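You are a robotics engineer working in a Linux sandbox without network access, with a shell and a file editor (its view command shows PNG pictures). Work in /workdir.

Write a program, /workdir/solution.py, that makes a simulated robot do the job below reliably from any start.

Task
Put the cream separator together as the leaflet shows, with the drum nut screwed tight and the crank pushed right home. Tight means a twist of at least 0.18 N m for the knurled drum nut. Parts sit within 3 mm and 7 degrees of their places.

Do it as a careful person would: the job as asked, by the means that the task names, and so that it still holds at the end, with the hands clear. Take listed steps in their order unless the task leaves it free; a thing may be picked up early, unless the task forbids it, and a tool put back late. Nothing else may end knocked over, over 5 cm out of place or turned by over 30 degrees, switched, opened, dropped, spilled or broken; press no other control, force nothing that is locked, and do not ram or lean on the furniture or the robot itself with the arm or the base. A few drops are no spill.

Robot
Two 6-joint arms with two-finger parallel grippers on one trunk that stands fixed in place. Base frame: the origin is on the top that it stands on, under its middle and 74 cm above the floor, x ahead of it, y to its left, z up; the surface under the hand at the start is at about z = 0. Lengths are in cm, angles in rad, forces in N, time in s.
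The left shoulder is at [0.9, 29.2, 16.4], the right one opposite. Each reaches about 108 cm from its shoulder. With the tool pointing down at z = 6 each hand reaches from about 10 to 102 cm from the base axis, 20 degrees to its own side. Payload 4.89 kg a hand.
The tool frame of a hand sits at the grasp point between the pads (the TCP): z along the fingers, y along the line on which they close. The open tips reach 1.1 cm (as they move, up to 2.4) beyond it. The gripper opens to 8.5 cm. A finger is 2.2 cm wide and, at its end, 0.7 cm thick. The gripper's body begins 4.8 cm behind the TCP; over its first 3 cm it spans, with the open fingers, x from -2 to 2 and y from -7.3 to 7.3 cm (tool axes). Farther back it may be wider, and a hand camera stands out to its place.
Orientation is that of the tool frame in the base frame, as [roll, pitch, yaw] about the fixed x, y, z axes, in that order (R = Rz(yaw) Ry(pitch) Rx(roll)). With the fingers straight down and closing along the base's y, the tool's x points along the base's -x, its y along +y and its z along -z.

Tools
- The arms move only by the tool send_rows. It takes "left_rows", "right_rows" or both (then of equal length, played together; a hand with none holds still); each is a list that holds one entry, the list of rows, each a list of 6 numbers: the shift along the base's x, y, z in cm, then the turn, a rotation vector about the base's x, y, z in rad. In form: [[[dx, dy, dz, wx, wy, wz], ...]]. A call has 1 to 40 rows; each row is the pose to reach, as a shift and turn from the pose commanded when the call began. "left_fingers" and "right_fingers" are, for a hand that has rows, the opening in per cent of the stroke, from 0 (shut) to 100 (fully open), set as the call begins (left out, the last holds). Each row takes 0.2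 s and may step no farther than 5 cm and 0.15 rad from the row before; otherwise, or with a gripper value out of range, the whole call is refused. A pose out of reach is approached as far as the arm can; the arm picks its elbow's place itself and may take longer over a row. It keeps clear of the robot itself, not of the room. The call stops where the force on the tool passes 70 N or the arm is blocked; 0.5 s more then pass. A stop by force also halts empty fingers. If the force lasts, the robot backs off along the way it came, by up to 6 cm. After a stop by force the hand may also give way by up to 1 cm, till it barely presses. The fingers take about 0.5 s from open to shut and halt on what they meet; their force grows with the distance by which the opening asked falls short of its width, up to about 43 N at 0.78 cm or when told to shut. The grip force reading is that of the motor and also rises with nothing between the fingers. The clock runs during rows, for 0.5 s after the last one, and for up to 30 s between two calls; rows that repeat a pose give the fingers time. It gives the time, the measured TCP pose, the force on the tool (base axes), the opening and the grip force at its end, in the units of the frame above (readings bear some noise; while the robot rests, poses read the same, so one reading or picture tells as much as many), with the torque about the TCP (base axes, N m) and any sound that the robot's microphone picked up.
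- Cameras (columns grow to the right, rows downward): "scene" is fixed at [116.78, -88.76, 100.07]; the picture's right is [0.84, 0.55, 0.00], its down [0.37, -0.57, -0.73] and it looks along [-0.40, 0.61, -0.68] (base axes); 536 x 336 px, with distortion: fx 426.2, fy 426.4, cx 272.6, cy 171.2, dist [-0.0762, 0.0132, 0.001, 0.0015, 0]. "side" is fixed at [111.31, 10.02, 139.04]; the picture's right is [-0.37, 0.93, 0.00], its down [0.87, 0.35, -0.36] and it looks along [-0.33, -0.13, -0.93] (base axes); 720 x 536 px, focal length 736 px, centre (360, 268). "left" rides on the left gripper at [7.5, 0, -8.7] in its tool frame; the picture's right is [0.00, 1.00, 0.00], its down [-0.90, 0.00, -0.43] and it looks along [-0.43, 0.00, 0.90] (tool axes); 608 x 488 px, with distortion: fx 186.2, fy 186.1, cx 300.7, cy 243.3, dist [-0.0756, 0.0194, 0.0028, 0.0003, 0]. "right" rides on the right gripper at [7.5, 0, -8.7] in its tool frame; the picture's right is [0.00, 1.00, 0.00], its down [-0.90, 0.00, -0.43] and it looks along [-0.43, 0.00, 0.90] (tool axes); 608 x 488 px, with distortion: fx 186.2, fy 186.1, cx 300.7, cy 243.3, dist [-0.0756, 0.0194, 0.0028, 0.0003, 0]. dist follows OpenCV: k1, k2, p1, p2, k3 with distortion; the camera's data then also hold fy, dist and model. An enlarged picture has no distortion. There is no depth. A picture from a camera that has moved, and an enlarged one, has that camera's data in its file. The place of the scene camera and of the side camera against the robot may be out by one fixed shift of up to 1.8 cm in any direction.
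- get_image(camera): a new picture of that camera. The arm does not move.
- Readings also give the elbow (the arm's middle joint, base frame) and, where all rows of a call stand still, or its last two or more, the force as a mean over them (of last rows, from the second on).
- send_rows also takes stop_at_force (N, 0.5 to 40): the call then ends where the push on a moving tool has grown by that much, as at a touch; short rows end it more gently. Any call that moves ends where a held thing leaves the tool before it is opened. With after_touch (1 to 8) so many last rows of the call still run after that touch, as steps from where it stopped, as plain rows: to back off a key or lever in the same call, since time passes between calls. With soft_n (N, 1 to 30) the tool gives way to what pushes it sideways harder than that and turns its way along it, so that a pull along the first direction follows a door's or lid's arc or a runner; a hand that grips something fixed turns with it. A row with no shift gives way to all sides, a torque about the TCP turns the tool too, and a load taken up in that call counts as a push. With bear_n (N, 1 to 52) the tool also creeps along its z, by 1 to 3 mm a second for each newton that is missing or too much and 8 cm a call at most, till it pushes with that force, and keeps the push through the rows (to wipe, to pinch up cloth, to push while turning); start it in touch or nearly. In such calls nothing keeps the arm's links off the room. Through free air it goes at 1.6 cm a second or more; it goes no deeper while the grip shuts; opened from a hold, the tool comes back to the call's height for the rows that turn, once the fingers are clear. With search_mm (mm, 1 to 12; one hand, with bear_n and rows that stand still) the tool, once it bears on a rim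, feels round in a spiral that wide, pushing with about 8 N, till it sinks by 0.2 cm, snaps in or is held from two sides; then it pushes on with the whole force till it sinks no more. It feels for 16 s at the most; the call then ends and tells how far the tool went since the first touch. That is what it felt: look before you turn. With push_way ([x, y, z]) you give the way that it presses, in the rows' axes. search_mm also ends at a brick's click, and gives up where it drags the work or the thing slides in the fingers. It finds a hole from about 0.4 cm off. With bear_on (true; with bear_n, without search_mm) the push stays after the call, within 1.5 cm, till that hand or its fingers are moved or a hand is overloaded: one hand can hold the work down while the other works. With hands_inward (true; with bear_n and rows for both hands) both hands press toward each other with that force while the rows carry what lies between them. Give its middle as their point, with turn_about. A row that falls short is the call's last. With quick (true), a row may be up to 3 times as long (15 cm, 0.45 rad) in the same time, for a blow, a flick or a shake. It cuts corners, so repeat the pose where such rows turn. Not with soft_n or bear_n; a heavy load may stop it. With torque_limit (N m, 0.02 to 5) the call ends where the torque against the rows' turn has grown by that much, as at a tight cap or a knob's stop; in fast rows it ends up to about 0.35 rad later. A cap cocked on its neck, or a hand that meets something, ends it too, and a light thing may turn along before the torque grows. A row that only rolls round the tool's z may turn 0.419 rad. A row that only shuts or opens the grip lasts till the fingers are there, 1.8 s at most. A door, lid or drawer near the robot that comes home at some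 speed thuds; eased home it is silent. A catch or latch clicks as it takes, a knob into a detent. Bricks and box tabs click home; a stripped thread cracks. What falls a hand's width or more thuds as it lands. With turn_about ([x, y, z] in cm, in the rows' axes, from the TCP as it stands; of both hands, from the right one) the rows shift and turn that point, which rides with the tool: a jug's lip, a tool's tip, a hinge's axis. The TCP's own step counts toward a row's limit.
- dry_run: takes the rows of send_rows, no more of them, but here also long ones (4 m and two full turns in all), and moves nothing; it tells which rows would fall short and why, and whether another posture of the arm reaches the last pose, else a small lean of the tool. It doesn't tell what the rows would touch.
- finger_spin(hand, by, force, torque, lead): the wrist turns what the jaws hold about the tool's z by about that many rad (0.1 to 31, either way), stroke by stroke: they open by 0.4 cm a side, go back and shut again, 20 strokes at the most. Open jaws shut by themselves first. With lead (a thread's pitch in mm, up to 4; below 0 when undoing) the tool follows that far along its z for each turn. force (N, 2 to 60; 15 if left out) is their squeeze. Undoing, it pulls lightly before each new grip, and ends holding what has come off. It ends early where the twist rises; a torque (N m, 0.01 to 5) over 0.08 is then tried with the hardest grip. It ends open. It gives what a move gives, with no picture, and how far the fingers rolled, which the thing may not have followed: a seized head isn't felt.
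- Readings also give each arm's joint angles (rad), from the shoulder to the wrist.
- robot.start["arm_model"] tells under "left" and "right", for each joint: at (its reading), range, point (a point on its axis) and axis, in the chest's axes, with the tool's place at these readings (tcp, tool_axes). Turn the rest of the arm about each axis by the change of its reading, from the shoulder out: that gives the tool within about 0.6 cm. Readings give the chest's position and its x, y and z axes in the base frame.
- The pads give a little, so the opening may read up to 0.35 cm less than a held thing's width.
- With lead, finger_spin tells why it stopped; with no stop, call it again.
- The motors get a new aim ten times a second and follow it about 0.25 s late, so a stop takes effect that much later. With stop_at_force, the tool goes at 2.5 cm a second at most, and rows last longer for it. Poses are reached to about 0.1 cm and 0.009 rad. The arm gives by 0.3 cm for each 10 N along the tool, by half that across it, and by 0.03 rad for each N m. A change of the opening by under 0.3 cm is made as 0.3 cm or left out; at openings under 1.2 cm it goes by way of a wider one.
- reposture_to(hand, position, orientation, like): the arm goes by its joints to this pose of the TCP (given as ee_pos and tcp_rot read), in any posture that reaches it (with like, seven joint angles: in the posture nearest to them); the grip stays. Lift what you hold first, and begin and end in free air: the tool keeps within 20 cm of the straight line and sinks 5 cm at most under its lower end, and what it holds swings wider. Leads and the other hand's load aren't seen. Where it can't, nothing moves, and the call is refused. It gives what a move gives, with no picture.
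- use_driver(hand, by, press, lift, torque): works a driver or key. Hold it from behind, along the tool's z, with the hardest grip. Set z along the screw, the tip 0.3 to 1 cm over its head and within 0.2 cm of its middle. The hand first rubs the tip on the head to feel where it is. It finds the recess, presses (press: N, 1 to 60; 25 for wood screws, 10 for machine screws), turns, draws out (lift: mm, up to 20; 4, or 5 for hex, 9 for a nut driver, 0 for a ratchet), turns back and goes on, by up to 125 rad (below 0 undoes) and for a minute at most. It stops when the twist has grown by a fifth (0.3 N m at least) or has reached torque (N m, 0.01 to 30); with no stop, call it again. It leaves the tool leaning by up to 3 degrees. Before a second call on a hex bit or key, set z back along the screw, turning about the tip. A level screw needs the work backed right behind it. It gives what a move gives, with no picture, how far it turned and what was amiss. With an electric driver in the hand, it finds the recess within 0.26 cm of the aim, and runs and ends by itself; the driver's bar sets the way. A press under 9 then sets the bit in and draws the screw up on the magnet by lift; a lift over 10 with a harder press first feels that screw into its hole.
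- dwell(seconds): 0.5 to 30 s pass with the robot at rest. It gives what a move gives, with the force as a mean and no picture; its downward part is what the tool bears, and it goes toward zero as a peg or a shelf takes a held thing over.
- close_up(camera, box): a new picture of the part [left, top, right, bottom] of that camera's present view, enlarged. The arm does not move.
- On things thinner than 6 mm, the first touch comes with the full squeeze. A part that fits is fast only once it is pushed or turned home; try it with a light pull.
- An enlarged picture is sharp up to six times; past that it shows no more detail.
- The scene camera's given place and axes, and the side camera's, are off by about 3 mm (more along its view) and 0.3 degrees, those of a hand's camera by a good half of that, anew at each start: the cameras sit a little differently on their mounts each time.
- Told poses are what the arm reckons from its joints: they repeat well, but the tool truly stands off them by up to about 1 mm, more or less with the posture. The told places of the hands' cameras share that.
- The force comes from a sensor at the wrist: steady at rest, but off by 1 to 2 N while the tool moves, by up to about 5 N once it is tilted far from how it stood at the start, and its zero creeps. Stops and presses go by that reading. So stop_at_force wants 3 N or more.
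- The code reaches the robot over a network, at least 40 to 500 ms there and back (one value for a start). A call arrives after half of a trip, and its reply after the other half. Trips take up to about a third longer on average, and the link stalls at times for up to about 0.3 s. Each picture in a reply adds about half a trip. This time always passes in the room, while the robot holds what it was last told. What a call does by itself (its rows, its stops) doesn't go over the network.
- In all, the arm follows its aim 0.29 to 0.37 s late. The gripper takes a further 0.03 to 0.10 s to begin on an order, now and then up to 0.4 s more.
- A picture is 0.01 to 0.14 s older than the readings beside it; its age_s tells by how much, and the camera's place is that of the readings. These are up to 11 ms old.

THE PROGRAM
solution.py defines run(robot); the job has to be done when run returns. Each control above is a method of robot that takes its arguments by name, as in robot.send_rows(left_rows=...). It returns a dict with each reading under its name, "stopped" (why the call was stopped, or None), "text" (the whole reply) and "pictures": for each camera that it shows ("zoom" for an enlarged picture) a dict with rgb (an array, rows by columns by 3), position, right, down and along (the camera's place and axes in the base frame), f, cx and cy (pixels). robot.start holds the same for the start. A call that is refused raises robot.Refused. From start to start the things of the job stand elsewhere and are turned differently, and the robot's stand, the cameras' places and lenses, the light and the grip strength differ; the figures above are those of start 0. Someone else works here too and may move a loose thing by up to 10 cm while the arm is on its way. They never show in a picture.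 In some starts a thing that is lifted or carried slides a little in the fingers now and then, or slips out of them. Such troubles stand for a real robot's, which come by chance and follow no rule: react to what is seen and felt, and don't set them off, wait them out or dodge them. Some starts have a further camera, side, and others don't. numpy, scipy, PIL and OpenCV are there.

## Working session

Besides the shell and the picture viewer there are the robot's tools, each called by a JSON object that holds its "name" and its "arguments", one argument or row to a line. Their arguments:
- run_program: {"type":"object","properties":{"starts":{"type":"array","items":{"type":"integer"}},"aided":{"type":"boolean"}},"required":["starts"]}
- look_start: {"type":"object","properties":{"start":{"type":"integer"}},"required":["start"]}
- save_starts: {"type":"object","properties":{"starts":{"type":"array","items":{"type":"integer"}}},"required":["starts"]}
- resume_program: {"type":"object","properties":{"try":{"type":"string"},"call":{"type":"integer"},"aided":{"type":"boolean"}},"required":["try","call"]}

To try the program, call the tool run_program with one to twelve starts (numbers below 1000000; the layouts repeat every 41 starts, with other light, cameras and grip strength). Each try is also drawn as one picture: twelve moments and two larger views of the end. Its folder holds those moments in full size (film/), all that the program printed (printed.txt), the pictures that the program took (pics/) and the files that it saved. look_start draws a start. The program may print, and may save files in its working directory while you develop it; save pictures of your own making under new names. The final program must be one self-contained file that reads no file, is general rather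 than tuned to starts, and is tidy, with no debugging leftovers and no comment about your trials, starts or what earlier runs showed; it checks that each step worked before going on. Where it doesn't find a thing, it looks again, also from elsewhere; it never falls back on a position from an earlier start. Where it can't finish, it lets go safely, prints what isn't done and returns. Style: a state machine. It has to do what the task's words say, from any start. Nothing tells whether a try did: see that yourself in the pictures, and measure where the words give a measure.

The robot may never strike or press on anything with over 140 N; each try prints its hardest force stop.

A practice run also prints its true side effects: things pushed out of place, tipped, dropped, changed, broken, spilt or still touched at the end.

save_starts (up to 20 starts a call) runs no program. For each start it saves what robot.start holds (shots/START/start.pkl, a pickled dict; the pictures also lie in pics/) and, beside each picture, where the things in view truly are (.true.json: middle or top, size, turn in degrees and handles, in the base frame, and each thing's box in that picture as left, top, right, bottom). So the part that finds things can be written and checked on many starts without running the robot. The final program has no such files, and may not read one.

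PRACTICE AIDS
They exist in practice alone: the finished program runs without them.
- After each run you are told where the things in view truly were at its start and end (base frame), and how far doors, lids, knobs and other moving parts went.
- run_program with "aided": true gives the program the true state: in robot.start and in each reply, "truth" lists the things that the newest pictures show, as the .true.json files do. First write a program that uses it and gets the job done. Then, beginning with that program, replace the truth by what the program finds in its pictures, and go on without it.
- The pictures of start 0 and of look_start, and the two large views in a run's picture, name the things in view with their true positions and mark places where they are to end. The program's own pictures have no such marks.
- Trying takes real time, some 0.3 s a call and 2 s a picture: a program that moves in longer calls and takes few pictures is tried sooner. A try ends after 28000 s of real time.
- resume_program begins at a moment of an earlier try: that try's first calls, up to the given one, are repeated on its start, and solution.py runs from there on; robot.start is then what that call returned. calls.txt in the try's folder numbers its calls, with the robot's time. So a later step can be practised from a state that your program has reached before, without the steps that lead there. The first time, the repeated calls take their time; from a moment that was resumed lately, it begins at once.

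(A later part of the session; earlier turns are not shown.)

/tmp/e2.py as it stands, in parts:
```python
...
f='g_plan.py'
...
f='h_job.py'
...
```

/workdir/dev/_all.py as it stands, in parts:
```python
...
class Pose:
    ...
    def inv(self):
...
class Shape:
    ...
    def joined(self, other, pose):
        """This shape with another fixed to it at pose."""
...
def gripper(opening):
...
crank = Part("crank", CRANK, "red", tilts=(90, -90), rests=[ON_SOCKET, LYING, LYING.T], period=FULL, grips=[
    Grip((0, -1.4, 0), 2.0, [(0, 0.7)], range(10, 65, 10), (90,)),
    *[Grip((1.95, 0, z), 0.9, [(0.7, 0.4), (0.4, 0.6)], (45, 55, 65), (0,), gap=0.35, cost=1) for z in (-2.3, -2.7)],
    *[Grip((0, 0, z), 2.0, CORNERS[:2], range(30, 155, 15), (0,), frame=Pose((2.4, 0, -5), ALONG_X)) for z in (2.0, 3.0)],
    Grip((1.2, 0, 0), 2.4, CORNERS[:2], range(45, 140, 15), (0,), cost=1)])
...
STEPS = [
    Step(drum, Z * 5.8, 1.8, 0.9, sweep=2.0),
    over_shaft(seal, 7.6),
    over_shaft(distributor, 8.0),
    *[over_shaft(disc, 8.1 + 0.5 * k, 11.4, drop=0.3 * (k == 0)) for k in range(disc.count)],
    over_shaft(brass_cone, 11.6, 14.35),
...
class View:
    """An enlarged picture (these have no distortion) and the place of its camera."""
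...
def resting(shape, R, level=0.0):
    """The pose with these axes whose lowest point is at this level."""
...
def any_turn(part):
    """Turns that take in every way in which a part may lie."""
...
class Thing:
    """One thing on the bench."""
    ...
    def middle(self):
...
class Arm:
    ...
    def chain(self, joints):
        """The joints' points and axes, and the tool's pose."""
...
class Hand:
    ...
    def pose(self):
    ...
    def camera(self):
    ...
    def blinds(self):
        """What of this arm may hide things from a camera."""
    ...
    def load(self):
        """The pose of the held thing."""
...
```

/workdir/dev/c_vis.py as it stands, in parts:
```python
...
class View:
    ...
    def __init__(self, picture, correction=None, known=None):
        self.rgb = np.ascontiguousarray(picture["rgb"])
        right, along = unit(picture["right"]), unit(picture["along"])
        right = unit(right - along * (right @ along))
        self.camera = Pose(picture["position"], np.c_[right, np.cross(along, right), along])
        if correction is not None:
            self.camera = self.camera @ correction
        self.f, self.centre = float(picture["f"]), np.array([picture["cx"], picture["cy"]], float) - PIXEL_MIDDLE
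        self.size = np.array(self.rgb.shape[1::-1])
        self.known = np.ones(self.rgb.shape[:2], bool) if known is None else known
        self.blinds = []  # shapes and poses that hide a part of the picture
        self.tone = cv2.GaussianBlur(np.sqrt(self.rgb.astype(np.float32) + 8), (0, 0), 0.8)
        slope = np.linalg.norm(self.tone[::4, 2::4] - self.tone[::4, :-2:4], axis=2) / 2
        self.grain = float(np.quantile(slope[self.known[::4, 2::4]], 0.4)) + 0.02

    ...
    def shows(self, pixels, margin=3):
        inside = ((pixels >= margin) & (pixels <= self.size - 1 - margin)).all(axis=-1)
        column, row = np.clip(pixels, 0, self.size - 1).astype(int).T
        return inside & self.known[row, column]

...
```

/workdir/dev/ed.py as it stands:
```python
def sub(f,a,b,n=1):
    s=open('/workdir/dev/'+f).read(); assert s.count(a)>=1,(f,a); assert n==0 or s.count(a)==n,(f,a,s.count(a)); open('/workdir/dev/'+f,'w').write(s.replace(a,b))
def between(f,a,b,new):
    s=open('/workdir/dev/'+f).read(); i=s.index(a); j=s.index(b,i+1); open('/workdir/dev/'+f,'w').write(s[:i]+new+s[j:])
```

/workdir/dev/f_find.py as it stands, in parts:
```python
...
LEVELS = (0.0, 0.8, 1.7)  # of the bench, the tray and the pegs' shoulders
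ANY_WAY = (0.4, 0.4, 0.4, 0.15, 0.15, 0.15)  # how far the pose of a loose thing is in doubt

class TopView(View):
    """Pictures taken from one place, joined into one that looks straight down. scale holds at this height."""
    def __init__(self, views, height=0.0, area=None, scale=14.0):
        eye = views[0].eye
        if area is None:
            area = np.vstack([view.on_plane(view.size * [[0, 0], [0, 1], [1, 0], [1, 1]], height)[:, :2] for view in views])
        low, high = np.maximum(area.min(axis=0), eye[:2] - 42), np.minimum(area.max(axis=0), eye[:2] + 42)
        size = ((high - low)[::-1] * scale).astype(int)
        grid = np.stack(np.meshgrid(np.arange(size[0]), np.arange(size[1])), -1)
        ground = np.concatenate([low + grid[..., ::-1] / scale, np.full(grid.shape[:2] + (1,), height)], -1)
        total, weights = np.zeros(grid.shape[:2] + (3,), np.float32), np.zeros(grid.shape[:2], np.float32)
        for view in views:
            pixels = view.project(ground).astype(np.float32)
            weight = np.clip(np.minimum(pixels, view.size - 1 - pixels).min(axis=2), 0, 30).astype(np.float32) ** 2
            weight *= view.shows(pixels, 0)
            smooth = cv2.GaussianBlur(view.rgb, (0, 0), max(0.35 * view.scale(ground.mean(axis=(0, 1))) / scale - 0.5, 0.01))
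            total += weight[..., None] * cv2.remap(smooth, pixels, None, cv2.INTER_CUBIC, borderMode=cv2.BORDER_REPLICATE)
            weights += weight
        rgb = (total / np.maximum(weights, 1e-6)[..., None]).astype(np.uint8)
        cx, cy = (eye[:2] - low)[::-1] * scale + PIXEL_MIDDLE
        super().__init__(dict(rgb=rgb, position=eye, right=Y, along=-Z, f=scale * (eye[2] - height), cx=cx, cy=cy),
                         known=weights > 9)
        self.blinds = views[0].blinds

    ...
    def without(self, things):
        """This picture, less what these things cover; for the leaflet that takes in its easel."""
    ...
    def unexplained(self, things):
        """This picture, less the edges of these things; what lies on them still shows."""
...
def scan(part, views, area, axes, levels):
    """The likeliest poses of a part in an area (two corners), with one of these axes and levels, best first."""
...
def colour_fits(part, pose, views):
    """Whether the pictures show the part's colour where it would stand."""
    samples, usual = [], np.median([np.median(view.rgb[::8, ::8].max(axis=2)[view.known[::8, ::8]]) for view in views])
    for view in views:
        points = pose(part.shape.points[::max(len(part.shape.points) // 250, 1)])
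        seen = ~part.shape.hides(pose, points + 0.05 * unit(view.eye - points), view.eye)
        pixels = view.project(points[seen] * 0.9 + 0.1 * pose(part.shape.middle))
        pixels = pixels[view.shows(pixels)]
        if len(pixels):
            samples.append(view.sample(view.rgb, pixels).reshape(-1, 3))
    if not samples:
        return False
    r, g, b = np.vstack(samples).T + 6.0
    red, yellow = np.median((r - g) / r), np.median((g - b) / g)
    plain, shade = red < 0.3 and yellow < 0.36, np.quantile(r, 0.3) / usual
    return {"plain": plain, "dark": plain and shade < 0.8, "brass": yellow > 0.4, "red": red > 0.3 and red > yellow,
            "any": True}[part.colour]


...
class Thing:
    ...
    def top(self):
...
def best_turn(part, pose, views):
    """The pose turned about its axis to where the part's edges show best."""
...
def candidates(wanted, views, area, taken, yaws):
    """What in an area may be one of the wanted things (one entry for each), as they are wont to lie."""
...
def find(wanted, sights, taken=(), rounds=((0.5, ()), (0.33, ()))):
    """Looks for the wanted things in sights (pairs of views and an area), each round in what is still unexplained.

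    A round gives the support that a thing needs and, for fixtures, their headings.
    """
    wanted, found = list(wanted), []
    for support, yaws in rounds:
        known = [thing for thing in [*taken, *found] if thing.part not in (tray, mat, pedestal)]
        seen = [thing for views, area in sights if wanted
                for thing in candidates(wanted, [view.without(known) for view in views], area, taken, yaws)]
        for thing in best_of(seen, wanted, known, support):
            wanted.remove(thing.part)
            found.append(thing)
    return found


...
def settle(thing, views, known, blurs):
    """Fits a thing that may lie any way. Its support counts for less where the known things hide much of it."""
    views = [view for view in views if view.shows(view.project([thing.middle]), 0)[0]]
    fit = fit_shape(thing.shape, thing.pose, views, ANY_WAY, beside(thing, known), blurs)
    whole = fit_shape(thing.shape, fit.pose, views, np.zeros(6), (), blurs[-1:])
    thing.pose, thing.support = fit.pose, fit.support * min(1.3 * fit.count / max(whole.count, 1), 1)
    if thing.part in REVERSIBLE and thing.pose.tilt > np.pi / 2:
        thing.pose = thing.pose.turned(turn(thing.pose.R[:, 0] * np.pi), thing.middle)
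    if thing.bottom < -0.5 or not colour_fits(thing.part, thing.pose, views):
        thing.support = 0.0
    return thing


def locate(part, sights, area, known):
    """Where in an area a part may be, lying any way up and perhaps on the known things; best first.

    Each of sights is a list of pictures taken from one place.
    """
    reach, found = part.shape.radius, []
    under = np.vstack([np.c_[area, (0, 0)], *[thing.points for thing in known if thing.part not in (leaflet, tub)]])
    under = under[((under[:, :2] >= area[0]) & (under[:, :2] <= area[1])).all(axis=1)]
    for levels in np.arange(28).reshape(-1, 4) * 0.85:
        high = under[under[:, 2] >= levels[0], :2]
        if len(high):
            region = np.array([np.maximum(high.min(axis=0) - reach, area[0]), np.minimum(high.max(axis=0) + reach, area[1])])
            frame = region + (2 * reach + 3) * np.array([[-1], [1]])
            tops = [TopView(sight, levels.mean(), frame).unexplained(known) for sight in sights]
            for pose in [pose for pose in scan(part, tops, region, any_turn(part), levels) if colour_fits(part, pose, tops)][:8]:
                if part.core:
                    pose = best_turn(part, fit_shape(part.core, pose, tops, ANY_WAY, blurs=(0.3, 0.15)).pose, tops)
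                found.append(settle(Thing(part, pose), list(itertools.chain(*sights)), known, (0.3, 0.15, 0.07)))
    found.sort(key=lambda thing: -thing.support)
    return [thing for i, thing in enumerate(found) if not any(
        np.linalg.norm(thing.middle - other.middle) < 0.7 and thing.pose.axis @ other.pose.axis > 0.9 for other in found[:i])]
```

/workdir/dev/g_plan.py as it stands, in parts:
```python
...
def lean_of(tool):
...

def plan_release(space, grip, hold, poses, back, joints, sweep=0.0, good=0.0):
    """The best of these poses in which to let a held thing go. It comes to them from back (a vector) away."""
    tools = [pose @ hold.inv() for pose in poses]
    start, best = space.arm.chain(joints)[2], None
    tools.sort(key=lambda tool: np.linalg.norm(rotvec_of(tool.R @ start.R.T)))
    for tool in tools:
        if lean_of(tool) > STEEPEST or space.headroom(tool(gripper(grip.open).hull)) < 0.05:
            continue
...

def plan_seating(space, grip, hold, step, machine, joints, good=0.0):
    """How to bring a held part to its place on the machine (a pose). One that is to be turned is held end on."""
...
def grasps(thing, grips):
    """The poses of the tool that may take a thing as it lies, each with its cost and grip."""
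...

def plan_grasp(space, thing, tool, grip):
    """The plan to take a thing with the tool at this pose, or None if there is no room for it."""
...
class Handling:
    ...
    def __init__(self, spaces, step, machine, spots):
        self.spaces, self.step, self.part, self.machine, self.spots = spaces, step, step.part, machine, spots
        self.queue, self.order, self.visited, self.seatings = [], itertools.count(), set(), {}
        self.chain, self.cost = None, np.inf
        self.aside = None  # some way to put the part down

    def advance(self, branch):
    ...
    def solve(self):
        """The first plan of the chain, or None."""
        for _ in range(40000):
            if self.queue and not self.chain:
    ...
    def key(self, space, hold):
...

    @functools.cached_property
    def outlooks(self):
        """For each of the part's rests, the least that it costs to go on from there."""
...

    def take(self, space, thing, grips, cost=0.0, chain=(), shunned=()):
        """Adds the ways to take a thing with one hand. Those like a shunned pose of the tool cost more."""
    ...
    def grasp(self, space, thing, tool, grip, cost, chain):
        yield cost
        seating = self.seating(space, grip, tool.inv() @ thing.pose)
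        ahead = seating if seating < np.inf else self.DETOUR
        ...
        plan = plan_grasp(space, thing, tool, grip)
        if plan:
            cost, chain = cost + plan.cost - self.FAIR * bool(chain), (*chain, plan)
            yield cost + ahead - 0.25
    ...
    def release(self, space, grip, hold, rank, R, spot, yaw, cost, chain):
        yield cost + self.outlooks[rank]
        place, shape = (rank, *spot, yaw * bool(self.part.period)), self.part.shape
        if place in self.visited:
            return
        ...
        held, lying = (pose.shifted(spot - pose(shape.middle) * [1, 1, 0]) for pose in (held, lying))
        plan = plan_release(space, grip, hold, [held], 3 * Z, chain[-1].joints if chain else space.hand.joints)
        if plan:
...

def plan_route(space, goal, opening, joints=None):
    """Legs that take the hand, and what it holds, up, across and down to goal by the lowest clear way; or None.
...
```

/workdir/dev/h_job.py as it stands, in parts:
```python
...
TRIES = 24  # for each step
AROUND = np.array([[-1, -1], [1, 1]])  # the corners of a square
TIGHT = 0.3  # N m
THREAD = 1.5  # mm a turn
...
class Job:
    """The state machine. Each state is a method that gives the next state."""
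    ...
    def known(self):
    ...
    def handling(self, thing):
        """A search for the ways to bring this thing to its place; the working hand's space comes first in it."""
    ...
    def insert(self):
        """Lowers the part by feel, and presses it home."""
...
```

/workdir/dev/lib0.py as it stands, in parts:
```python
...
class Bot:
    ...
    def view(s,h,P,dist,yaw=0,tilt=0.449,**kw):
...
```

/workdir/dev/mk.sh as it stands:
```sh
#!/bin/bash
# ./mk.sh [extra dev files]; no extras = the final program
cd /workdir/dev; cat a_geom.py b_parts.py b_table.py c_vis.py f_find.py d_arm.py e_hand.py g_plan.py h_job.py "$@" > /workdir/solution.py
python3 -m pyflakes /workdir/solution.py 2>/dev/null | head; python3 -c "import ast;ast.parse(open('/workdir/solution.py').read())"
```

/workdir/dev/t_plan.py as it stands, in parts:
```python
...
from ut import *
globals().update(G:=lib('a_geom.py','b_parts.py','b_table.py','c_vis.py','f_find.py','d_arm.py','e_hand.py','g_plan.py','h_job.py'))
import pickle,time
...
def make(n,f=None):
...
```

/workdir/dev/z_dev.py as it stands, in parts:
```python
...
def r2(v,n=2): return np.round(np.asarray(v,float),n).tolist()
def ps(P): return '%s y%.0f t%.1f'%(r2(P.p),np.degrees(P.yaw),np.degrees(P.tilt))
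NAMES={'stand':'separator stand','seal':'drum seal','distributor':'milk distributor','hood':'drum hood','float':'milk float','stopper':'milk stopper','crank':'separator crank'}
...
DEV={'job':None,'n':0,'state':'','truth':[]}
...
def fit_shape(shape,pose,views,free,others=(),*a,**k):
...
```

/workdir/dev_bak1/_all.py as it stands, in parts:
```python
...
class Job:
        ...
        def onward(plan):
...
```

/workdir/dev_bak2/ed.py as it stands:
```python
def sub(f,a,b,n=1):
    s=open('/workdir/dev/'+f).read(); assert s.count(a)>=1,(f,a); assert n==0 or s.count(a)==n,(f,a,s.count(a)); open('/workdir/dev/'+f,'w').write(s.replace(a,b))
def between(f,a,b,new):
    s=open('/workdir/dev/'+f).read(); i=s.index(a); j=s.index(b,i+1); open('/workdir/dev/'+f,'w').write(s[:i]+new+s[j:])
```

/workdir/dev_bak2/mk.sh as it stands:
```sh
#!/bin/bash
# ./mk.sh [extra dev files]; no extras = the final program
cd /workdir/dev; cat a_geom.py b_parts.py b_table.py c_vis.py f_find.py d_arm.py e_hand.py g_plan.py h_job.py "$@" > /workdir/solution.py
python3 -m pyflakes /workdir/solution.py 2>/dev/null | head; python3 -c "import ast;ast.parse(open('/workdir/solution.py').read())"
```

```bash
cd /workdir/dev; cat > t_crank2.py <<'EOF'
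from t_plan import *
import collections
n=int(sys.argv[1]); J=make(n)
for s in STEPS[:19]:
    J.machine.shape=J.machine.shape.joined(s.part.shape,s.seat); J.loose.remove([t for t in J.loose if t.part is s.part][0]); J.done+=1
t=J.loose[0]; S=J.handling(t); print('outlooks',S.outlooks,'spots',[(np.round(p).tolist(),round(c,1)) for p,c in S.spots],'y up',t.pose.R[2,1])
C=collections.Counter()
for nm in ('plan_grasp','plan_release','plan_seating'):
    def w(f,nm=nm):
        def g(*a,**k):
            t0=time.time(); r=f(*a,**k); C[nm,bool(r)]+=1; C[nm,'t']+=time.time()-t0; return r
        return g
    G[nm]=w(G[nm])
for r,sp in enumerate(S.spaces): S.take(sp,t,crank.grips,.5*r)
for i in range(200000):
    if S.chain or not S.queue: break
    e=heapq.heappop(S.queue); S.advance(e[2])
    if i%10000==0: print(i,round(e[0],1),len(S.queue),{k:round(v) for k,v in C.items()},flush=True)
print(i,S.cost,S.chain and [(p.hand.side,round(p.cost,1),round(np.degrees(lean_of(p.tool))),crank.grips.index(p.grip),np.round(p.tool.p).tolist()) for p in S.chain])
EOF
python3 t_crank2.py 31 > /tmp/a.txt & python3 t_crank2.py 38 > /tmp/b.txt; wait; cat /tmp/a.txt /tmp/b.txt | cut -c1-330
```

```text
outlooks [ 5.41868491 11.56677897  3.56677897] spots [([48.0, -5.0, 1.0], np.float64(0.7)), ([50.0, 39.0, 1.0], np.float64(0.9)), ([60.0, 39.0, 1.0], np.float64(0.9)), ([54.0, -25.0, 1.0], np.float64(1.0)), ([68.0, 45.0, 1.0], np.float64(1.0)), ([58.0, 49.0, 1.0], np.float64(1.1)), ([48.0, 27.0, 0.0], np.float64(1.3))] y up 0.99
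0 1.3 396 {('plan_release', False): 1, ('plan_release', 't'): 0, ('plan_seating', False): 1, ('plan_seating', 't'): 0}
10000 11.9 15005 {('plan_release', False): 151, ('plan_release', 't'): 0, ('plan_seating', False): 150, ('plan_seating', 't'): 0, ('plan_grasp', False): 3314, ('plan_grasp', 't'): 16, ('plan_grasp', True): 1038, ('plan_release', True): 11}
20000 11.2 14673 {('plan_release', False): 321, ('plan_release', 't'): 1, ('plan_seating', False): 150, ('plan_seating', 't'): 0, ('plan_grasp', False): 6561, ('plan_grasp', 't'): 31, ('plan_grasp', True): 2147, ('plan_release', True): 24}
30000 19.0 12884 {('plan_release', False): 1429, ('plan_release', 't'): 5, ('plan_seating', False): 150, ('plan_seating', 't'): 0, ('plan_grasp', False): 9490, ('plan_grasp', 't'): 45, ('plan_grasp', True): 2880, ('plan_release', True): 45}
40000 12.6 12915 {('plan_release', False): 1453, ('plan_release', 't'): 6, ('plan_seating', False): 150, ('plan_seating', 't'): 0, ('plan_grasp', False): 13342, ('plan_grasp', 't'): 60, ('plan_grasp', True): 3620, ('plan_release', True): 63}
50000 21.1 12556 {('plan_release', False): 1455, ('plan_release', 't'): 6, ('plan_seating', False): 150, ('plan_seating', 't'): 0, ('plan_grasp', False): 17142, ('plan_grasp', 't'): 76, ('plan_grasp', True): 4303, ('plan_release', True): 78}
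60000 13.1 12518 {('plan_release', False): 1491, ('plan_release', 't'): 6, ('plan_seating', False): 150, ('plan_seating', 't'): 0, ('plan_grasp', False): 21066, ('plan_grasp', 't'): 95, ('plan_grasp', True): 4928, ('plan_release', True): 90}
70000 23.3 11329 {('plan_release', False): 1549, ('plan_release', 't'): 7, ('plan_seating', False): 150, ('plan_seating', 't'): 0, ('plan_grasp', False): 24782, ('plan_grasp', 't'): 112, ('plan_grasp', True): 5630, ('plan_release', True): 100}
80000 20.6 12642 {('plan_release', False): 1851, ('plan_release', 't'): 9, ('plan_seating', False): 154, ('plan_seating', 't'): 0, ('plan_grasp', False): 27060, ('plan_grasp', 't'): 126, ('plan_grasp', True): 5984, ('plan_release', True): 139}
82848 23.750511558503675 [('right', np.float64(0.1), 1, 4, [50.0, -2.0, 3.0]), ('right', np.float64(0.0), 0, 4, [46.0, -3.0, 4.0]), ('left', np.float64(0.1), 45, 3, [46.0, -3.0, 4.0]), ('left', np.float64(0.6), 48, 3, [60.0, 42.0, 5.0]), ('left', np.float64(2.2), 63, 0, [58.0, 35.0, 3.0])]
outlooks [1.65724011 9.65724011 3.23618623] spots [([48.0, -15.0, 1.0], np.float64(0.8)), ([50.0, 29.0, 1.0], np.float64(0.9)), ([64.0, 29.0, 1.0], np.float64(0.9)), ([54.0, -35.0, 1.0], np.float64(0.9)), ([58.0, 37.0, 1.0], np.float64(1.0)), ([48.0, 39.0, 1.0], np.float64(1.2)), ([66.0, 17.0, 0.0], np.float64(1.8))] y up 0.9998
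0 1.4 396 {('plan_release', False): 1, ('plan_release', 't'): 0, ('plan_seating', False): 1, ('plan_seating', 't'): 0}
1940 18.619908952690206 [('right', np.float64(0.1), 1, 4, [50.0, -11.0, 3.0]), ('right', np.float64(0.1), 0, 4, [50.0, -12.0, 4.0]), ('right', np.float64(0.3), 45, 3, [50.0, -12.0, 4.0]), ('right', np.float64(1.3), 48, 3, [45.0, -17.0, 5.0]), ('right', np.float64(0.0), 53, 0, [52.0, -15.0, 3.0])]
```

```bash
cd /workdir/dev; cat > /tmp/e4.py <<'EOF'
import sys; sys.path.insert(0,'/workdir/dev')
from ed import *
f='g_plan.py'
between(f,'        seating = self.seating(space, grip, tool.inv() @ thing.pose)','        if plan:\n            cost, chain','''        hold = tool.inv() @ thing.pose
        seating = self.seating(space, grip, hold)
        ahead = seating if seating < np.inf else self.DETOUR + min(self.outlooks)
        yield cost + ahead
        plan = self.key(space, hold) not in self.visited and plan_grasp(space, thing, tool, grip)
''')
sub(f,'''            yield cost + self.outlooks[rank]
            if place not in self.visited:
''','''            charged = -1
            while charged < self.followed[rank]:
                charged = self.followed[rank]
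                yield cost + self.outlooks[rank] + 0.4 * charged
            if place not in self.visited:
                self.followed[rank] += 1
''')
sub(f,'''        self.chain, self.cost = None, np.inf
''','''        self.chain, self.cost = None, np.inf
        self.followed = [0] * len(self.part.rests)  # set-downs that led nowhere so far make more of their kind wait
''')
EOF
python3 /tmp/e4.py; python3 t_crank2.py 31 > /tmp/a.txt & python3 t_crank2.py 38 > /tmp/b.txt; wait; tail -qn2 /tmp/a.txt /tmp/b.txt | cut -c1-330; K=18 python3 t_plan.py
```

```text
40000 29.5 11444 {('plan_release', False): 5315, ('plan_release', 't'): 52, ('plan_seating', False): 154, ('plan_seating', 't'): 0, ('plan_grasp', False): 5773, ('plan_grasp', 't'): 6, ('plan_grasp', True): 156, ('plan_release', True): 2375}
46189 27.715238205404642 [('right', np.float64(0.1), 1, 4, [50.0, -2.0, 3.0]), ('right', np.float64(0.0), 0, 4, [46.0, -3.0, 4.0]), ('right', np.float64(0.2), 45, 3, [46.0, -3.0, 4.0]), ('right', np.float64(0.6), 48, 3, [50.0, -8.0, 5.0]), ('right', np.float64(0.1), 34, 3, [47.0, -8.0, 5.0]), ('right', np.float64(0.7), 60, 3, [5
0 1.4 396 {('plan_release', False): 1, ('plan_release', 't'): 0, ('plan_seating', False): 1, ('plan_seating', 't'): 0}
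2863 20.347020385066678 [('right', np.float64(0.1), 1, 4, [50.0, -11.0, 3.0]), ('right', np.float64(0.1), 0, 4, [50.0, -12.0, 4.0]), ('right', np.float64(0.0), 30, 3, [49.0, -12.0, 4.0]), ('right', np.float64(1.3), 61, 3, [51.0, -37.0, 4.0]), ('right', np.float64(1.8), 53, 0, [58.0, -35.0, 3.0])]
0 4s crank:r4.9/24>65(3s)
3 26s crank:r11.5/3>DOWN0/t90@38,-14 crank:l4.2/35>55(3s)
7 39s stopper:r4.3/47>45(4s) crank:r20.2/1>DOWN0/t90@48,-9 crank:r12.2/45>DOWN48/t73@54,-29 crank:l2.2/33>40
12 34s stopper:r4.7/58>30(5s) crank:r20.7/2>DOWN0/t90@38,-9 crank:r12.5/30>DOWN61/t73@54,32 crank:l2.9/33>40
20 22s stopper:r3.6/29>55(5s) crank:r21.2/15>DOWN15/t90@53,-29 crank:r10.8/45>DOWN48/t73@53,-29 crank:l2.3/23>50
13 55s crank:r21.3/1>DOWN0/t90@38,-10 crank:r12.2/30>DOWN61/t73@44,-30 crank:l3.6/33>40
21 28s crank:r18.0/1>DOWN0/t90@54,-43 crank:r11.1/45>DOWN48/t73@54,-43 crank:r3.2/33>40(3s)
28 9s stopper:r3.6/21>65(6s) crank:l4.8/25>65(3s)
25 30s stopper:r11.9/10>DOWN5/t90@44,-29 stopper:r2.4/45>45 crank:r19.6/0>DOWN0/t90@38,-9 crank:r11.9/45>DOWN48/t73@44,-29 crank:l3.6/33>40
34 12s stopper:r11.1/4>DOWN5/t90@53,-29 stopper:r2.2/35>55 crank:r4.0/35>55
38 34s stopper:r2.6/34>55 crank:r20.2/1>DOWN0/t90@53,-34 crank:r11.0/45>DOWN48/t73@53,-34 crank:l2.4/33>40
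31 62s stopper:r12.5/23>DOWN20/t90@54,-25 stopper:r2.3/45>45 crank:NONE(54s)
```

```bash
cd /workdir/dev; cat > /tmp/e5.py <<'EOF'
import sys; sys.path.insert(0,'/workdir/dev')
from ed import *
f='g_plan.py'
between(f,'    @functools.cached_property\n    def outlooks','    def take(self','''    def onward(self, lying, spaces, limit):
        """The least that it costs, up to limit, to take the part as it lies and bring it straight to its place.

        The grasp is tried in each of spaces; with none, it only has to clear the ground.
        """
        for cost, tool, grip in sorted(grasps(lying, self.part.grips), key=lambda grasp: grasp[0]):
            if cost < limit and tool(gripper(grip.open).hull)[:, 2].min() > lying.bottom:
                for space in self.spaces:
                    total = cost + self.seating(space, grip, tool.inv() @ lying.pose)
                    if total < limit and space in spaces:
                        plan = plan_grasp(space, lying, tool, grip)
                        total += max(plan.cost - self.FAIR, 0) if plan else np.inf
                    limit = min(limit, total)
        return limit

    @functools.cached_property
    def outlooks(self):
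        """For each of the part's rests, the least that it costs to go on from there."""
        least = [self.onward(Thing(self.part, resting(self.part.shape, R)), (), 2 * self.DETOUR) for R in self.part.rests]
        return np.minimum(least, min(least) + self.DETOUR)

''')
between(f,'        plan = plan_release(space, grip, hold, [held]','def plan_route','''        if place not in self.places:
            self.places[place] = self.onward(Thing(self.part, lying), self.spaces, min(self.outlooks) + self.DETOUR)
        ahead, charged = self.places[place], -1
        while charged < self.followed[rank] and place not in self.visited:
            charged = self.followed[rank]
            yield cost + ahead + 0.5 * charged
        joints = chain[-1].joints if chain else space.hand.joints
        plan = place not in self.visited and plan_release(space, grip, hold, [held], 3 * Z, joints)
        if plan:
            cost, self.aside = cost + plan.cost - self.FAIR, self.aside or plan
            yield cost + ahead + 0.5 * charged
            if place not in self.visited:
                self.visited.add(place)
                self.followed[rank] += 1
                for taker in self.spaces:
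                    self.take(taker, Thing(self.part, lying), self.part.grips, cost + 0.5 * (taker is not space), (*chain, plan))


''')
sub(f,'self.queue, self.order, self.visited, self.seatings = [], itertools.count(), set(), {}','self.queue, self.order, self.visited, self.seatings, self.places = [], itertools.count(), set(), {}, {}')
sub(f,'range(40000)','range(150000)')
EOF
python3 /tmp/e5.py; python3 t_crank2.py 31 > /tmp/a.txt & python3 t_crank2.py 38 > /tmp/b.txt; wait; tail -qn2 /tmp/a.txt /tmp/b.txt | cut -c1-330; K=18 python3 t_plan.py
```

```text
10000 23.5 12073 {('plan_release', False): 154, ('plan_release', 't'): 0, ('plan_seating', False): 150, ('plan_seating', 't'): 0, ('plan_grasp', False): 989, ('plan_grasp', 't'): 3, ('plan_grasp', True): 122, ('plan_release', True): 4}
19324 23.750511558503675 [('right', np.float64(0.1), 1, 4, [50.0, -2.0, 3.0]), ('right', np.float64(0.0), 0, 4, [46.0, -3.0, 4.0]), ('left', np.float64(0.1), 45, 3, [46.0, -3.0, 4.0]), ('left', np.float64(0.6), 48, 3, [60.0, 42.0, 5.0]), ('left', np.float64(2.2), 63, 0, [58.0, 35.0, 3.0])]
0 1.4 396 {('plan_release', False): 1, ('plan_release', 't'): 0, ('plan_seating', False): 1, ('plan_seating', 't'): 0}
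1767 18.824269376509296 [('right', np.float64(0.1), 1, 4, [50.0, -11.0, 3.0]), ('right', np.float64(0.1), 0, 4, [50.0, -12.0, 4.0]), ('right', np.float64(0.0), 30, 4, [50.0, -12.0, 4.0]), ('right', np.float64(1.2), 61, 4, [51.0, -17.0, 5.0]), ('left', np.float64(0.1), 23, 0, [46.0, -12.0, 4.0])]
0 3s crank:r4.9/24>65
3 10s crank:r13.5/3>DOWN0/t90@38,-14 crank:l5.4/35>55
7 42s stopper:r4.3/47>45(4s) crank:r19.6/1>DOWN0/t90@48,-9 crank:r11.5/30>DOWN61/t73@48,-9 crank:l2.5/23>50
12 38s stopper:r4.7/58>30(4s) crank:r19.8/2>DOWN0/t90@38,-9 crank:r12.0/30>DOWN61/t73@38,-9 crank:r2.4/43>30
20 33s stopper:r3.6/29>55(5s) crank:r20.3/15>DOWN15/t90@53,-29 crank:r10.8/45>DOWN48/t73@53,-29 crank:l2.3/23>50
13 51s crank:r19.7/1>DOWN0/t90@60,1 crank:r14.1/30>DOWN61/t73@48,33 crank:l4.9/53>20
21 34s crank:r19.3/1>DOWN0/t90@48,-23 crank:r11.7/30>DOWN61/t73@48,-23 crank:r1.8/43>30
28 8s stopper:r3.6/21>65(5s) crank:l4.8/25>65
25 55s stopper:r11.9/10>DOWN5/t90@44,-29 stopper:r2.4/45>45 crank:r20.2/0>DOWN0/t90@38,-9 crank:r11.9/45>DOWN48/t73@44,-29 crank:l3.6/33>40
31 35s stopper:r12.9/23>DOWN20/t90@54,-25 stopper:r2.3/45>45 crank:r23.7/1>DOWN0/t90@48,-5 crank:l17.9/45>DOWN48/t73@48,26 crank:l7.4/63>10
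34 12s stopper:r11.1/4>DOWN5/t90@53,-29 stopper:r2.2/35>55 crank:r4.0/35>55
38 35s stopper:r2.6/34>55 crank:r19.8/1>DOWN0/t90@47,-14 crank:r11.3/30>DOWN61/t73@47,-14 crank:l2.4/23>50
```

```bash
cd /workdir/dev; cat ut.py; ls /workdir/runs | tail -22 | tr '\n' ' '; d=$(ls -d /workdir/runs/030* | head -1); echo $d; ls $d | head -20; ls $d/pics | head -40 | tr '\n' ' '; cat lg.sh fl.sh
```

```text
import json,glob,cv2,numpy as np,sys,os
def load(path):
    d=json.load(open(path.replace('.png','.json')))
    for k in ('position','right','down','along','dist'):
        if k in d: d[k]=np.array(d[k],float)
    d['rgb']=cv2.imread(path)[:,:,::-1].copy(); return d
def montage(ims,cols,size=None):
    if size: ims=[cv2.resize(i,size,interpolation=cv2.INTER_AREA) for i in ims]
    H=max(i.shape[0] for i in ims); W=max(i.shape[1] for i in ims)
    rows=(len(ims)+cols-1)//cols
    o=np.zeros((rows*H,cols*W,3),np.uint8)
    for k,i in enumerate(ims):
        if i.ndim==2: i=cv2.cvtColor(i,cv2.COLOR_GRAY2BGR)
        o[k//cols*H:k//cols*H+i.shape[0],k%cols*W:k%cols*W+i.shape[1]]=i
    return o
if __name__=='__main__':
    out=sys.argv[1]; cols=int(sys.argv[2]); sc=float(sys.argv[3]); ims=[]
    for f in sys.argv[4:]:
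        i=cv2.imread(f); i=cv2.resize(i,None,fx=sc,fy=sc,interpolation=cv2.INTER_AREA if sc<1 else cv2.INTER_CUBIC)
        cv2.putText(i,os.path.basename(f)[:-4],(3,14),0,0.45,(0,255,255),1); ims.append(i)
    cv2.imwrite(out,montage(ims,cols))
def ray(p,u,v):
    d=p['along']+p['right']*(u-p['cx'])/p['f']+p['down']*(v-p['cy'])/p['f']; return d/np.linalg.norm(d)
def tri(*a):
    A=np.zeros((3,3)); b=np.zeros(3)
    for p,u,v in a:
        d=ray(p,u,v); M=np.eye(3)-np.outer(d,d); A+=M; b+=M@p['position']
    return np.linalg.solve(A,b)
def onz(p,u,v,z):
    d=ray(p,u,v); return p['position']+d*(z-p['position'][2])/d[2]
def lib(*files):
    ns={}
    exec(compile('\n'.join(open('/workdir/dev/'+f).read() for f in files),'/workdir/dev/_all.py','exec'),ns)
    open('/workdir/dev/_all.py','w').write('\n'.join(open('/workdir/dev/'+f).read() for f in files))
    return ns
def overlay(view,items,others=(),up=1,col=(0,255,0),step=None):
    im=cv2.resize(view.rgb[:,:,::-1],None,fx=up,fy=up,interpolation=cv2.INTER_CUBIC)
    for shape,pose in items:
        pts,_=shape.edges(pose,view.eye,step or max(6/view.scale(pose(shape.middle)),0.12),[o for o in others if o[0] is not shape])
        for u,v in view.project(pose(pts)):
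            if abs(u)<5000 and abs(v)<5000: cv2.circle(im,(int(((u+.5)*up-.5)*16),int(((v+.5)*up-.5)*16)),16,col,-1,cv2.LINE_AA,4)
    return im
030_start28 030_start3 030_start34 031_start0 031_start28 031_start3 031_start34 032_start0 032_start3 032_start34 033_start0 033_start34 034_start0 034_start34 035_start0 035_start1 035_start2 035_start28 035_start4 035_start5 035_start6 035_start8 /workdir/runs/030_start0
calls.txt
film
film.png
found.pkl
o000_approach_drum_bottom.jpg
o001_approach_drum_bottom.jpg
o002_aim_stand.jpg
o003_aim_drum_bottom.jpg
o004_aim_drum_bottom.jpg
o005_aim_drum_bottom.jpg
o006_aim_drum_bottom.jpg
o007_aim_drum_bottom.jpg
o008_aim_drum_bottom.jpg
o009_aim_drum_bottom.jpg
o010_check_drum_bottom.jpg
o011_check_stand.jpg
o012_check_stand.jpg
o013_approach_seal.jpg
o014_approach_seal.jpg
o015_approach_seal.jpg
000_left.json 000_left.png 000_right.json 000_right.png 000_scene.json 000_scene.png 000_side.json 000_side.png 004_zoom.json 004_zoom.png 006_zoom.json 006_zoom.png 007_zoom.json 007_zoom.png 008_zoom.json 008_zoom.png 010_zoom.json 010_zoom.png 012_zoom.json 012_zoom.png 013_zoom.json 013_zoom.png 014_zoom.json 014_zoom.png 015_zoom.json 015_zoom.png 019_zoom.json 019_zoom.png 020_zoom.json 020_zoom.png 021_zoom.json 021_zoom.png 022_zoom.json 022_zoom.png 025_zoom.json 025_zoom.png 026_zoom.json 026_zoom.png 027_zoom.json 027_zoom.png #!/bin/bash
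# lg.sh RUN [from-regex] [n]: compact log
f=/workdir/runs/$1/log.txt
awk -v re="${2:-^SURVEY}" '$0~re{p=1} p' $f | grep -v -E "fingers: 100.0\} .*w8.[45].* T\[[^]]*\] *$|^RELEASE|^GRIP" | sed -E 's/ T\[[^]]*\]//; s/(left|right)_fingers/f/; s/stop_at_force/saf/; s/; the commanded pose is now.*//; s/, /,/g; s/^ +/ /' | cut -c1-${W:-190} | head -${3:-60}
#!/bin/bash
# filter for logs on stdin
grep -v -E "^RELEASE|fit machine s[0-9.]+ n[0-9]+ d\[0.0, 0.0, 0.0\]" | sed -E 's/ T\[[^]]*\]//; s/(left|right)_fingers/f/; s/stop_at_force/saf/; s/; the commanded pose is now.*//; s/, /,/g; s/^ +/ /; s/hardest press of base.*//' | cut -c1-${W:-190}
```

```bash
cd /workdir/dev; cat >> z_dev.py <<'EOF'

def raw_view(v): return dict(jpg=cv2.imencode('.png',v.rgb)[1],p=v.camera.p,R=v.camera.R,f=v.f,centre=v.centre,blind=[(b.p,b.R) for _,b in v.blinds[:1]])
def raw_things(ts): return [(t.part.name,t.pose.p,t.pose.R,t.support) for t in ts]
def truth_of(part,m):
    T=sorted([t for t in DEV['truth'] if t['name']==NAMES.get(part.name,part.name)],key=lambda t:np.linalg.norm(m-t['centre']))
    return ('err %s t%s'%(r2(m-T[0]['centre'],1),T[0]['tilt'])) if T else ''
_locate=locate
def locate(part,sights,area,known):
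    DEV['quiet']=True; t=time.process_time(); n=DEV['loc']=DEV.get('loc',0)+1
    pickle.dump(dict(part=part.name,sights=[[raw_view(v) for v in s] for s in sights],area=area,known=raw_things(known),done=DEV['job'].done,truth=DEV['truth']),open('loc%02d.pkl'%n,'wb'))
    r=_locate(part,sights,area,known); DEV['quiet']=False
    print('      locate L%d %s cpu%.0f:'%(n,part.name,time.process_time()-t),'; '.join('%s %.2f %s'%(ps(x.pose),x.support,truth_of(part,x.middle)) for x in r[:3]))
    return r
_recheck=Job.recheck
def recheck(self,sights):
    DEV['quiet']=True; before={t:t.pose for t in self.loose}; _recheck(self,sights); DEV['quiet']=False
    ch=['%s %s'%(t.part.name,'gone %.2f'%t.support if t not in self.loose else 'moved %s %.2f'%(r2(t.pose.p-P.p),t.support)) for t,P in before.items() if t not in self.loose or t.pose is not P]
    if ch: print('      recheck','; '.join(ch))
Job.recheck=recheck
_retry=Job.retry
def retry(self,why,*a):
    if 'left the' in why: print('      LOST at',r2(self.spot,1),'stand',r2(self.machine.pose.p[:2],1))
    return _retry(self,why,*a)
Job.retry=retry
EOF
cat > t_loc0.py <<'EOF'
from t_plan import *
d='/workdir/runs/030_start3'; J=make(3,d+'/found.pkl')
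fs=sorted(glob.glob(d+'/pics/*_zoom.png'))[9:17]
V=[View(load(f)) for f in fs]; print([np.round(v.eye).tolist() for v in V])
sights=[V[:4],V[4:]]
for part in (seal,nut,stopper,crank,hood):
    ts=[t for t in J.loose if t.part is part][0]; t0=time.time()
    r=locate(part,sights,ts.middle[:2]+13*AROUND,[t for t in J.known if t is not ts])
    print(part.name,len(any_turn(part)),'%.0fs'%(time.time()-t0),[(np.round(x.middle-ts.middle,1).tolist(),round(np.degrees(x.pose.tilt)),round(x.support,2)) for x in r[:3]],flush=True)
EOF
python3 t_loc0.py
```

```text
[[49.0, -32.0, 51.0], [49.0, -32.0, 51.0], [49.0, -32.0, 51.0], [49.0, -32.0, 51.0], [46.0, -9.0, 51.0], [46.0, -9.0, 51.0], [46.0, -9.0, 51.0], [46.0, -9.0, 51.0]]Traceback (most recent call last):
  File "/workdir/dev/t_loc0.py", line 8, in <module>
    r=locate(part,sights,ts.middle[:2]+13*AROUND,[t for t in J.known if t is not ts])
  File "/workdir/dev/_all.py", line 985, in locate
    tops = [TopView(sight, levels.mean(), frame).unexplained(known) for sight in sights]
            ~~~~~~~^^^^^^^^^^^^^^^^^^^^^^^^^^^^^
  File "/workdir/dev/_all.py", line 696, in __init__
    weight *= view.shows(pixels, 0)
              ~~~~~~~~~~^^^^^^^^^^^
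  File "/workdir/dev/_all.py", line 558, in shows
    return inside & self.known[row, column]
           ~~~~~~~^~~~~~~~~~~~~~~~~~~~~~~~~
ValueError: operands could not be broadcast together with shapes (619,600) (600,619) 
```

```bash
cd /workdir/dev; python3 - <<'EOF'
from ed import *
sub('c_vis.py','''        column, row = np.clip(pixels, 0, self.size - 1).astype(int).T
''','''        column, row = np.moveaxis(np.clip(pixels, 0, self.size - 1).astype(int), -1, 0)
''')
sub('f_find.py','size = ((high - low)[::-1] * scale).astype(int)','size = (np.maximum(high - low, 2)[::-1] * scale).astype(int)')
sub('c_vis.py','''        self.grain = float(np.quantile(slope[self.known[::4, 2::4]], 0.4)) + 0.02''','''        self.grain = float(np.quantile(np.r_[slope[self.known[::4, 2::4]], 1], 0.4)) + 0.02''')
sub('f_find.py','''    samples, usual = [], np.median([np.median(view.rgb[::8, ::8].max(axis=2)[view.known[::8, ::8]]) for view in views])
''','''    samples, usual = [], [view.rgb[::8, ::8].max(axis=2)[view.known[::8, ::8]] for view in views]
''')
sub('f_find.py','np.quantile(r, 0.3) / usual','np.quantile(r, 0.3) / np.median(np.concatenate(usual))')
EOF
python3 t_loc0.py
```

```text
[[49.0, -32.0, 51.0], [49.0, -32.0, 51.0], [49.0, -32.0, 51.0], [49.0, -32.0, 51.0], [46.0, -9.0, 51.0], [46.0, -9.0, 51.0], [46.0, -9.0, 51.0], [46.0, -9.0, 51.0]]
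seal 127 5s [([0.4, 0.8, 0.5], 24, 0.4), ([0.5, 0.4, 1.4], 17, 0.37), ([0.8, 0.6, 2.1], 23, 0.32)]
drum nut 65 2s [([0.1, 0.3, -0.1], 4, 0.62), ([0.2, 0.4, 0.7], 46, 0.44), ([0.1, 0.6, 0.1], 27, 0.42)]
stopper 980 11s [([-0.7, 1.4, 0.0], 20, 0.31), ([0.0, -0.1, 1.6], 21, 0.3), ([5.7, 12.9, 0.5], 145, 0.21)]
crank 2066 41s [([0.1, 0.3, 0.2], 90, 0.5), ([-2.4, 1.5, 4.1], 26, 0.31), ([0.1, 0.7, 1.5], 89, 0.3)]
hood 254 6s [([0.1, 0.4, 0.4], 0, 0.55), ([-7.0, -9.3, 2.3], 69, 0.33), ([-7.7, -8.3, 0.6], 69, 0.32)]
```

```bash
cd /workdir/dev; python3 - <<'EOF'
from ed import *
between('f_find.py','    reach, found = part.shape.radius, []','    found.sort(','''    reach, frame = part.shape.radius, (2 * part.shape.radius + 3) * AROUND
    tops = [TopView(sight, 0.0, area + frame) for sight in sights]
    found = candidates([part], [top.without([thing for thing in known if thing.part not in FLAT]) for top in tops], area, known, ())
    under = np.vstack([np.c_[area, (0, 0)], *[thing.points for thing in known if thing.part not in (leaflet, tub)]])
    under = under[((under[:, :2] >= area[0]) & (under[:, :2] <= area[1])).all(axis=1)]
    for levels in np.arange(32).reshape(-1, 4) * 0.85:
        high = under[under[:, 2] >= levels[0], :2]
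        if len(high):
            region = np.array([np.maximum(high.min(axis=0) - reach, area[0]), np.minimum(high.max(axis=0) + reach, area[1])])
            tops = [TopView(sight, levels.mean(), region + frame).unexplained(known) for sight in sights]
            for pose in [pose for pose in scan(part, tops, region, any_turn(part), levels) if colour_fits(part, pose, tops)][:8]:
                if part.core:
                    pose = best_turn(part, fit_shape(part.core, pose, tops, ANY_WAY, blurs=(0.3, 0.15)).pose, tops)
                found.append(Thing(part, pose))
    found = [settle(thing, list(itertools.chain(*sights)), known, (0.3, 0.15, 0.07)) for thing in found]
''')
sub('f_find.py','thing.part not in (tray, mat, pedestal)]','thing.part not in FLAT]')
sub('f_find.py','''ANY_WAY = (''','''FLAT = (tray, mat, pedestal)  # what parts lie on at the start
AROUND = np.array([[-1, -1], [1, 1]])  # the corners of a square
ANY_WAY = (''')
sub('h_job.py','''AROUND = np.array([[-1, -1], [1, 1]])  # the corners of a square
''','')
sub('f_find.py','''    if thing.bottom < -0.5 or not colour_fits(thing.part, thing.pose, views):''','''    twin = any(other is not thing and np.linalg.norm(other.middle - thing.middle) < 0.4 for other in known if other.part not in FLAT)
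    if twin or thing.bottom < -0.5 or not colour_fits(thing.part, thing.pose, views):''')
EOF
sed -i 's/for part in (seal,nut,stopper,crank,hood)/for part in (seal,stopper,disc)/' t_loc0.py; python3 t_loc0.py; ./mk.sh z_dev.py; cp -r /workdir/dev /workdir/dev_bak3
```

```text
[[49.0, -32.0, 51.0], [49.0, -32.0, 51.0], [49.0, -32.0, 51.0], [49.0, -32.0, 51.0], [46.0, -9.0, 51.0], [46.0, -9.0, 51.0], [46.0, -9.0, 51.0], [46.0, -9.0, 51.0]]
seal 127 7s [([0.1, 0.3, 0.1], 1, 0.74), ([0.5, 0.4, 1.4], 17, 0.37), ([0.8, 0.6, 2.1], 23, 0.32)]
stopper 980 13s [([0.0, 0.4, -0.2], 2, 0.56), ([-0.7, 1.4, 0.0], 20, 0.31), ([0.0, -0.1, 1.6], 21, 0.3)]
cone disc 198 5s [([0.1, 0.4, 0.0], 0, 0.65), ([-0.0, 0.6, -0.2], 133, 0.31), ([4.0, 4.7, 2.0], 115, 0.31)]
```

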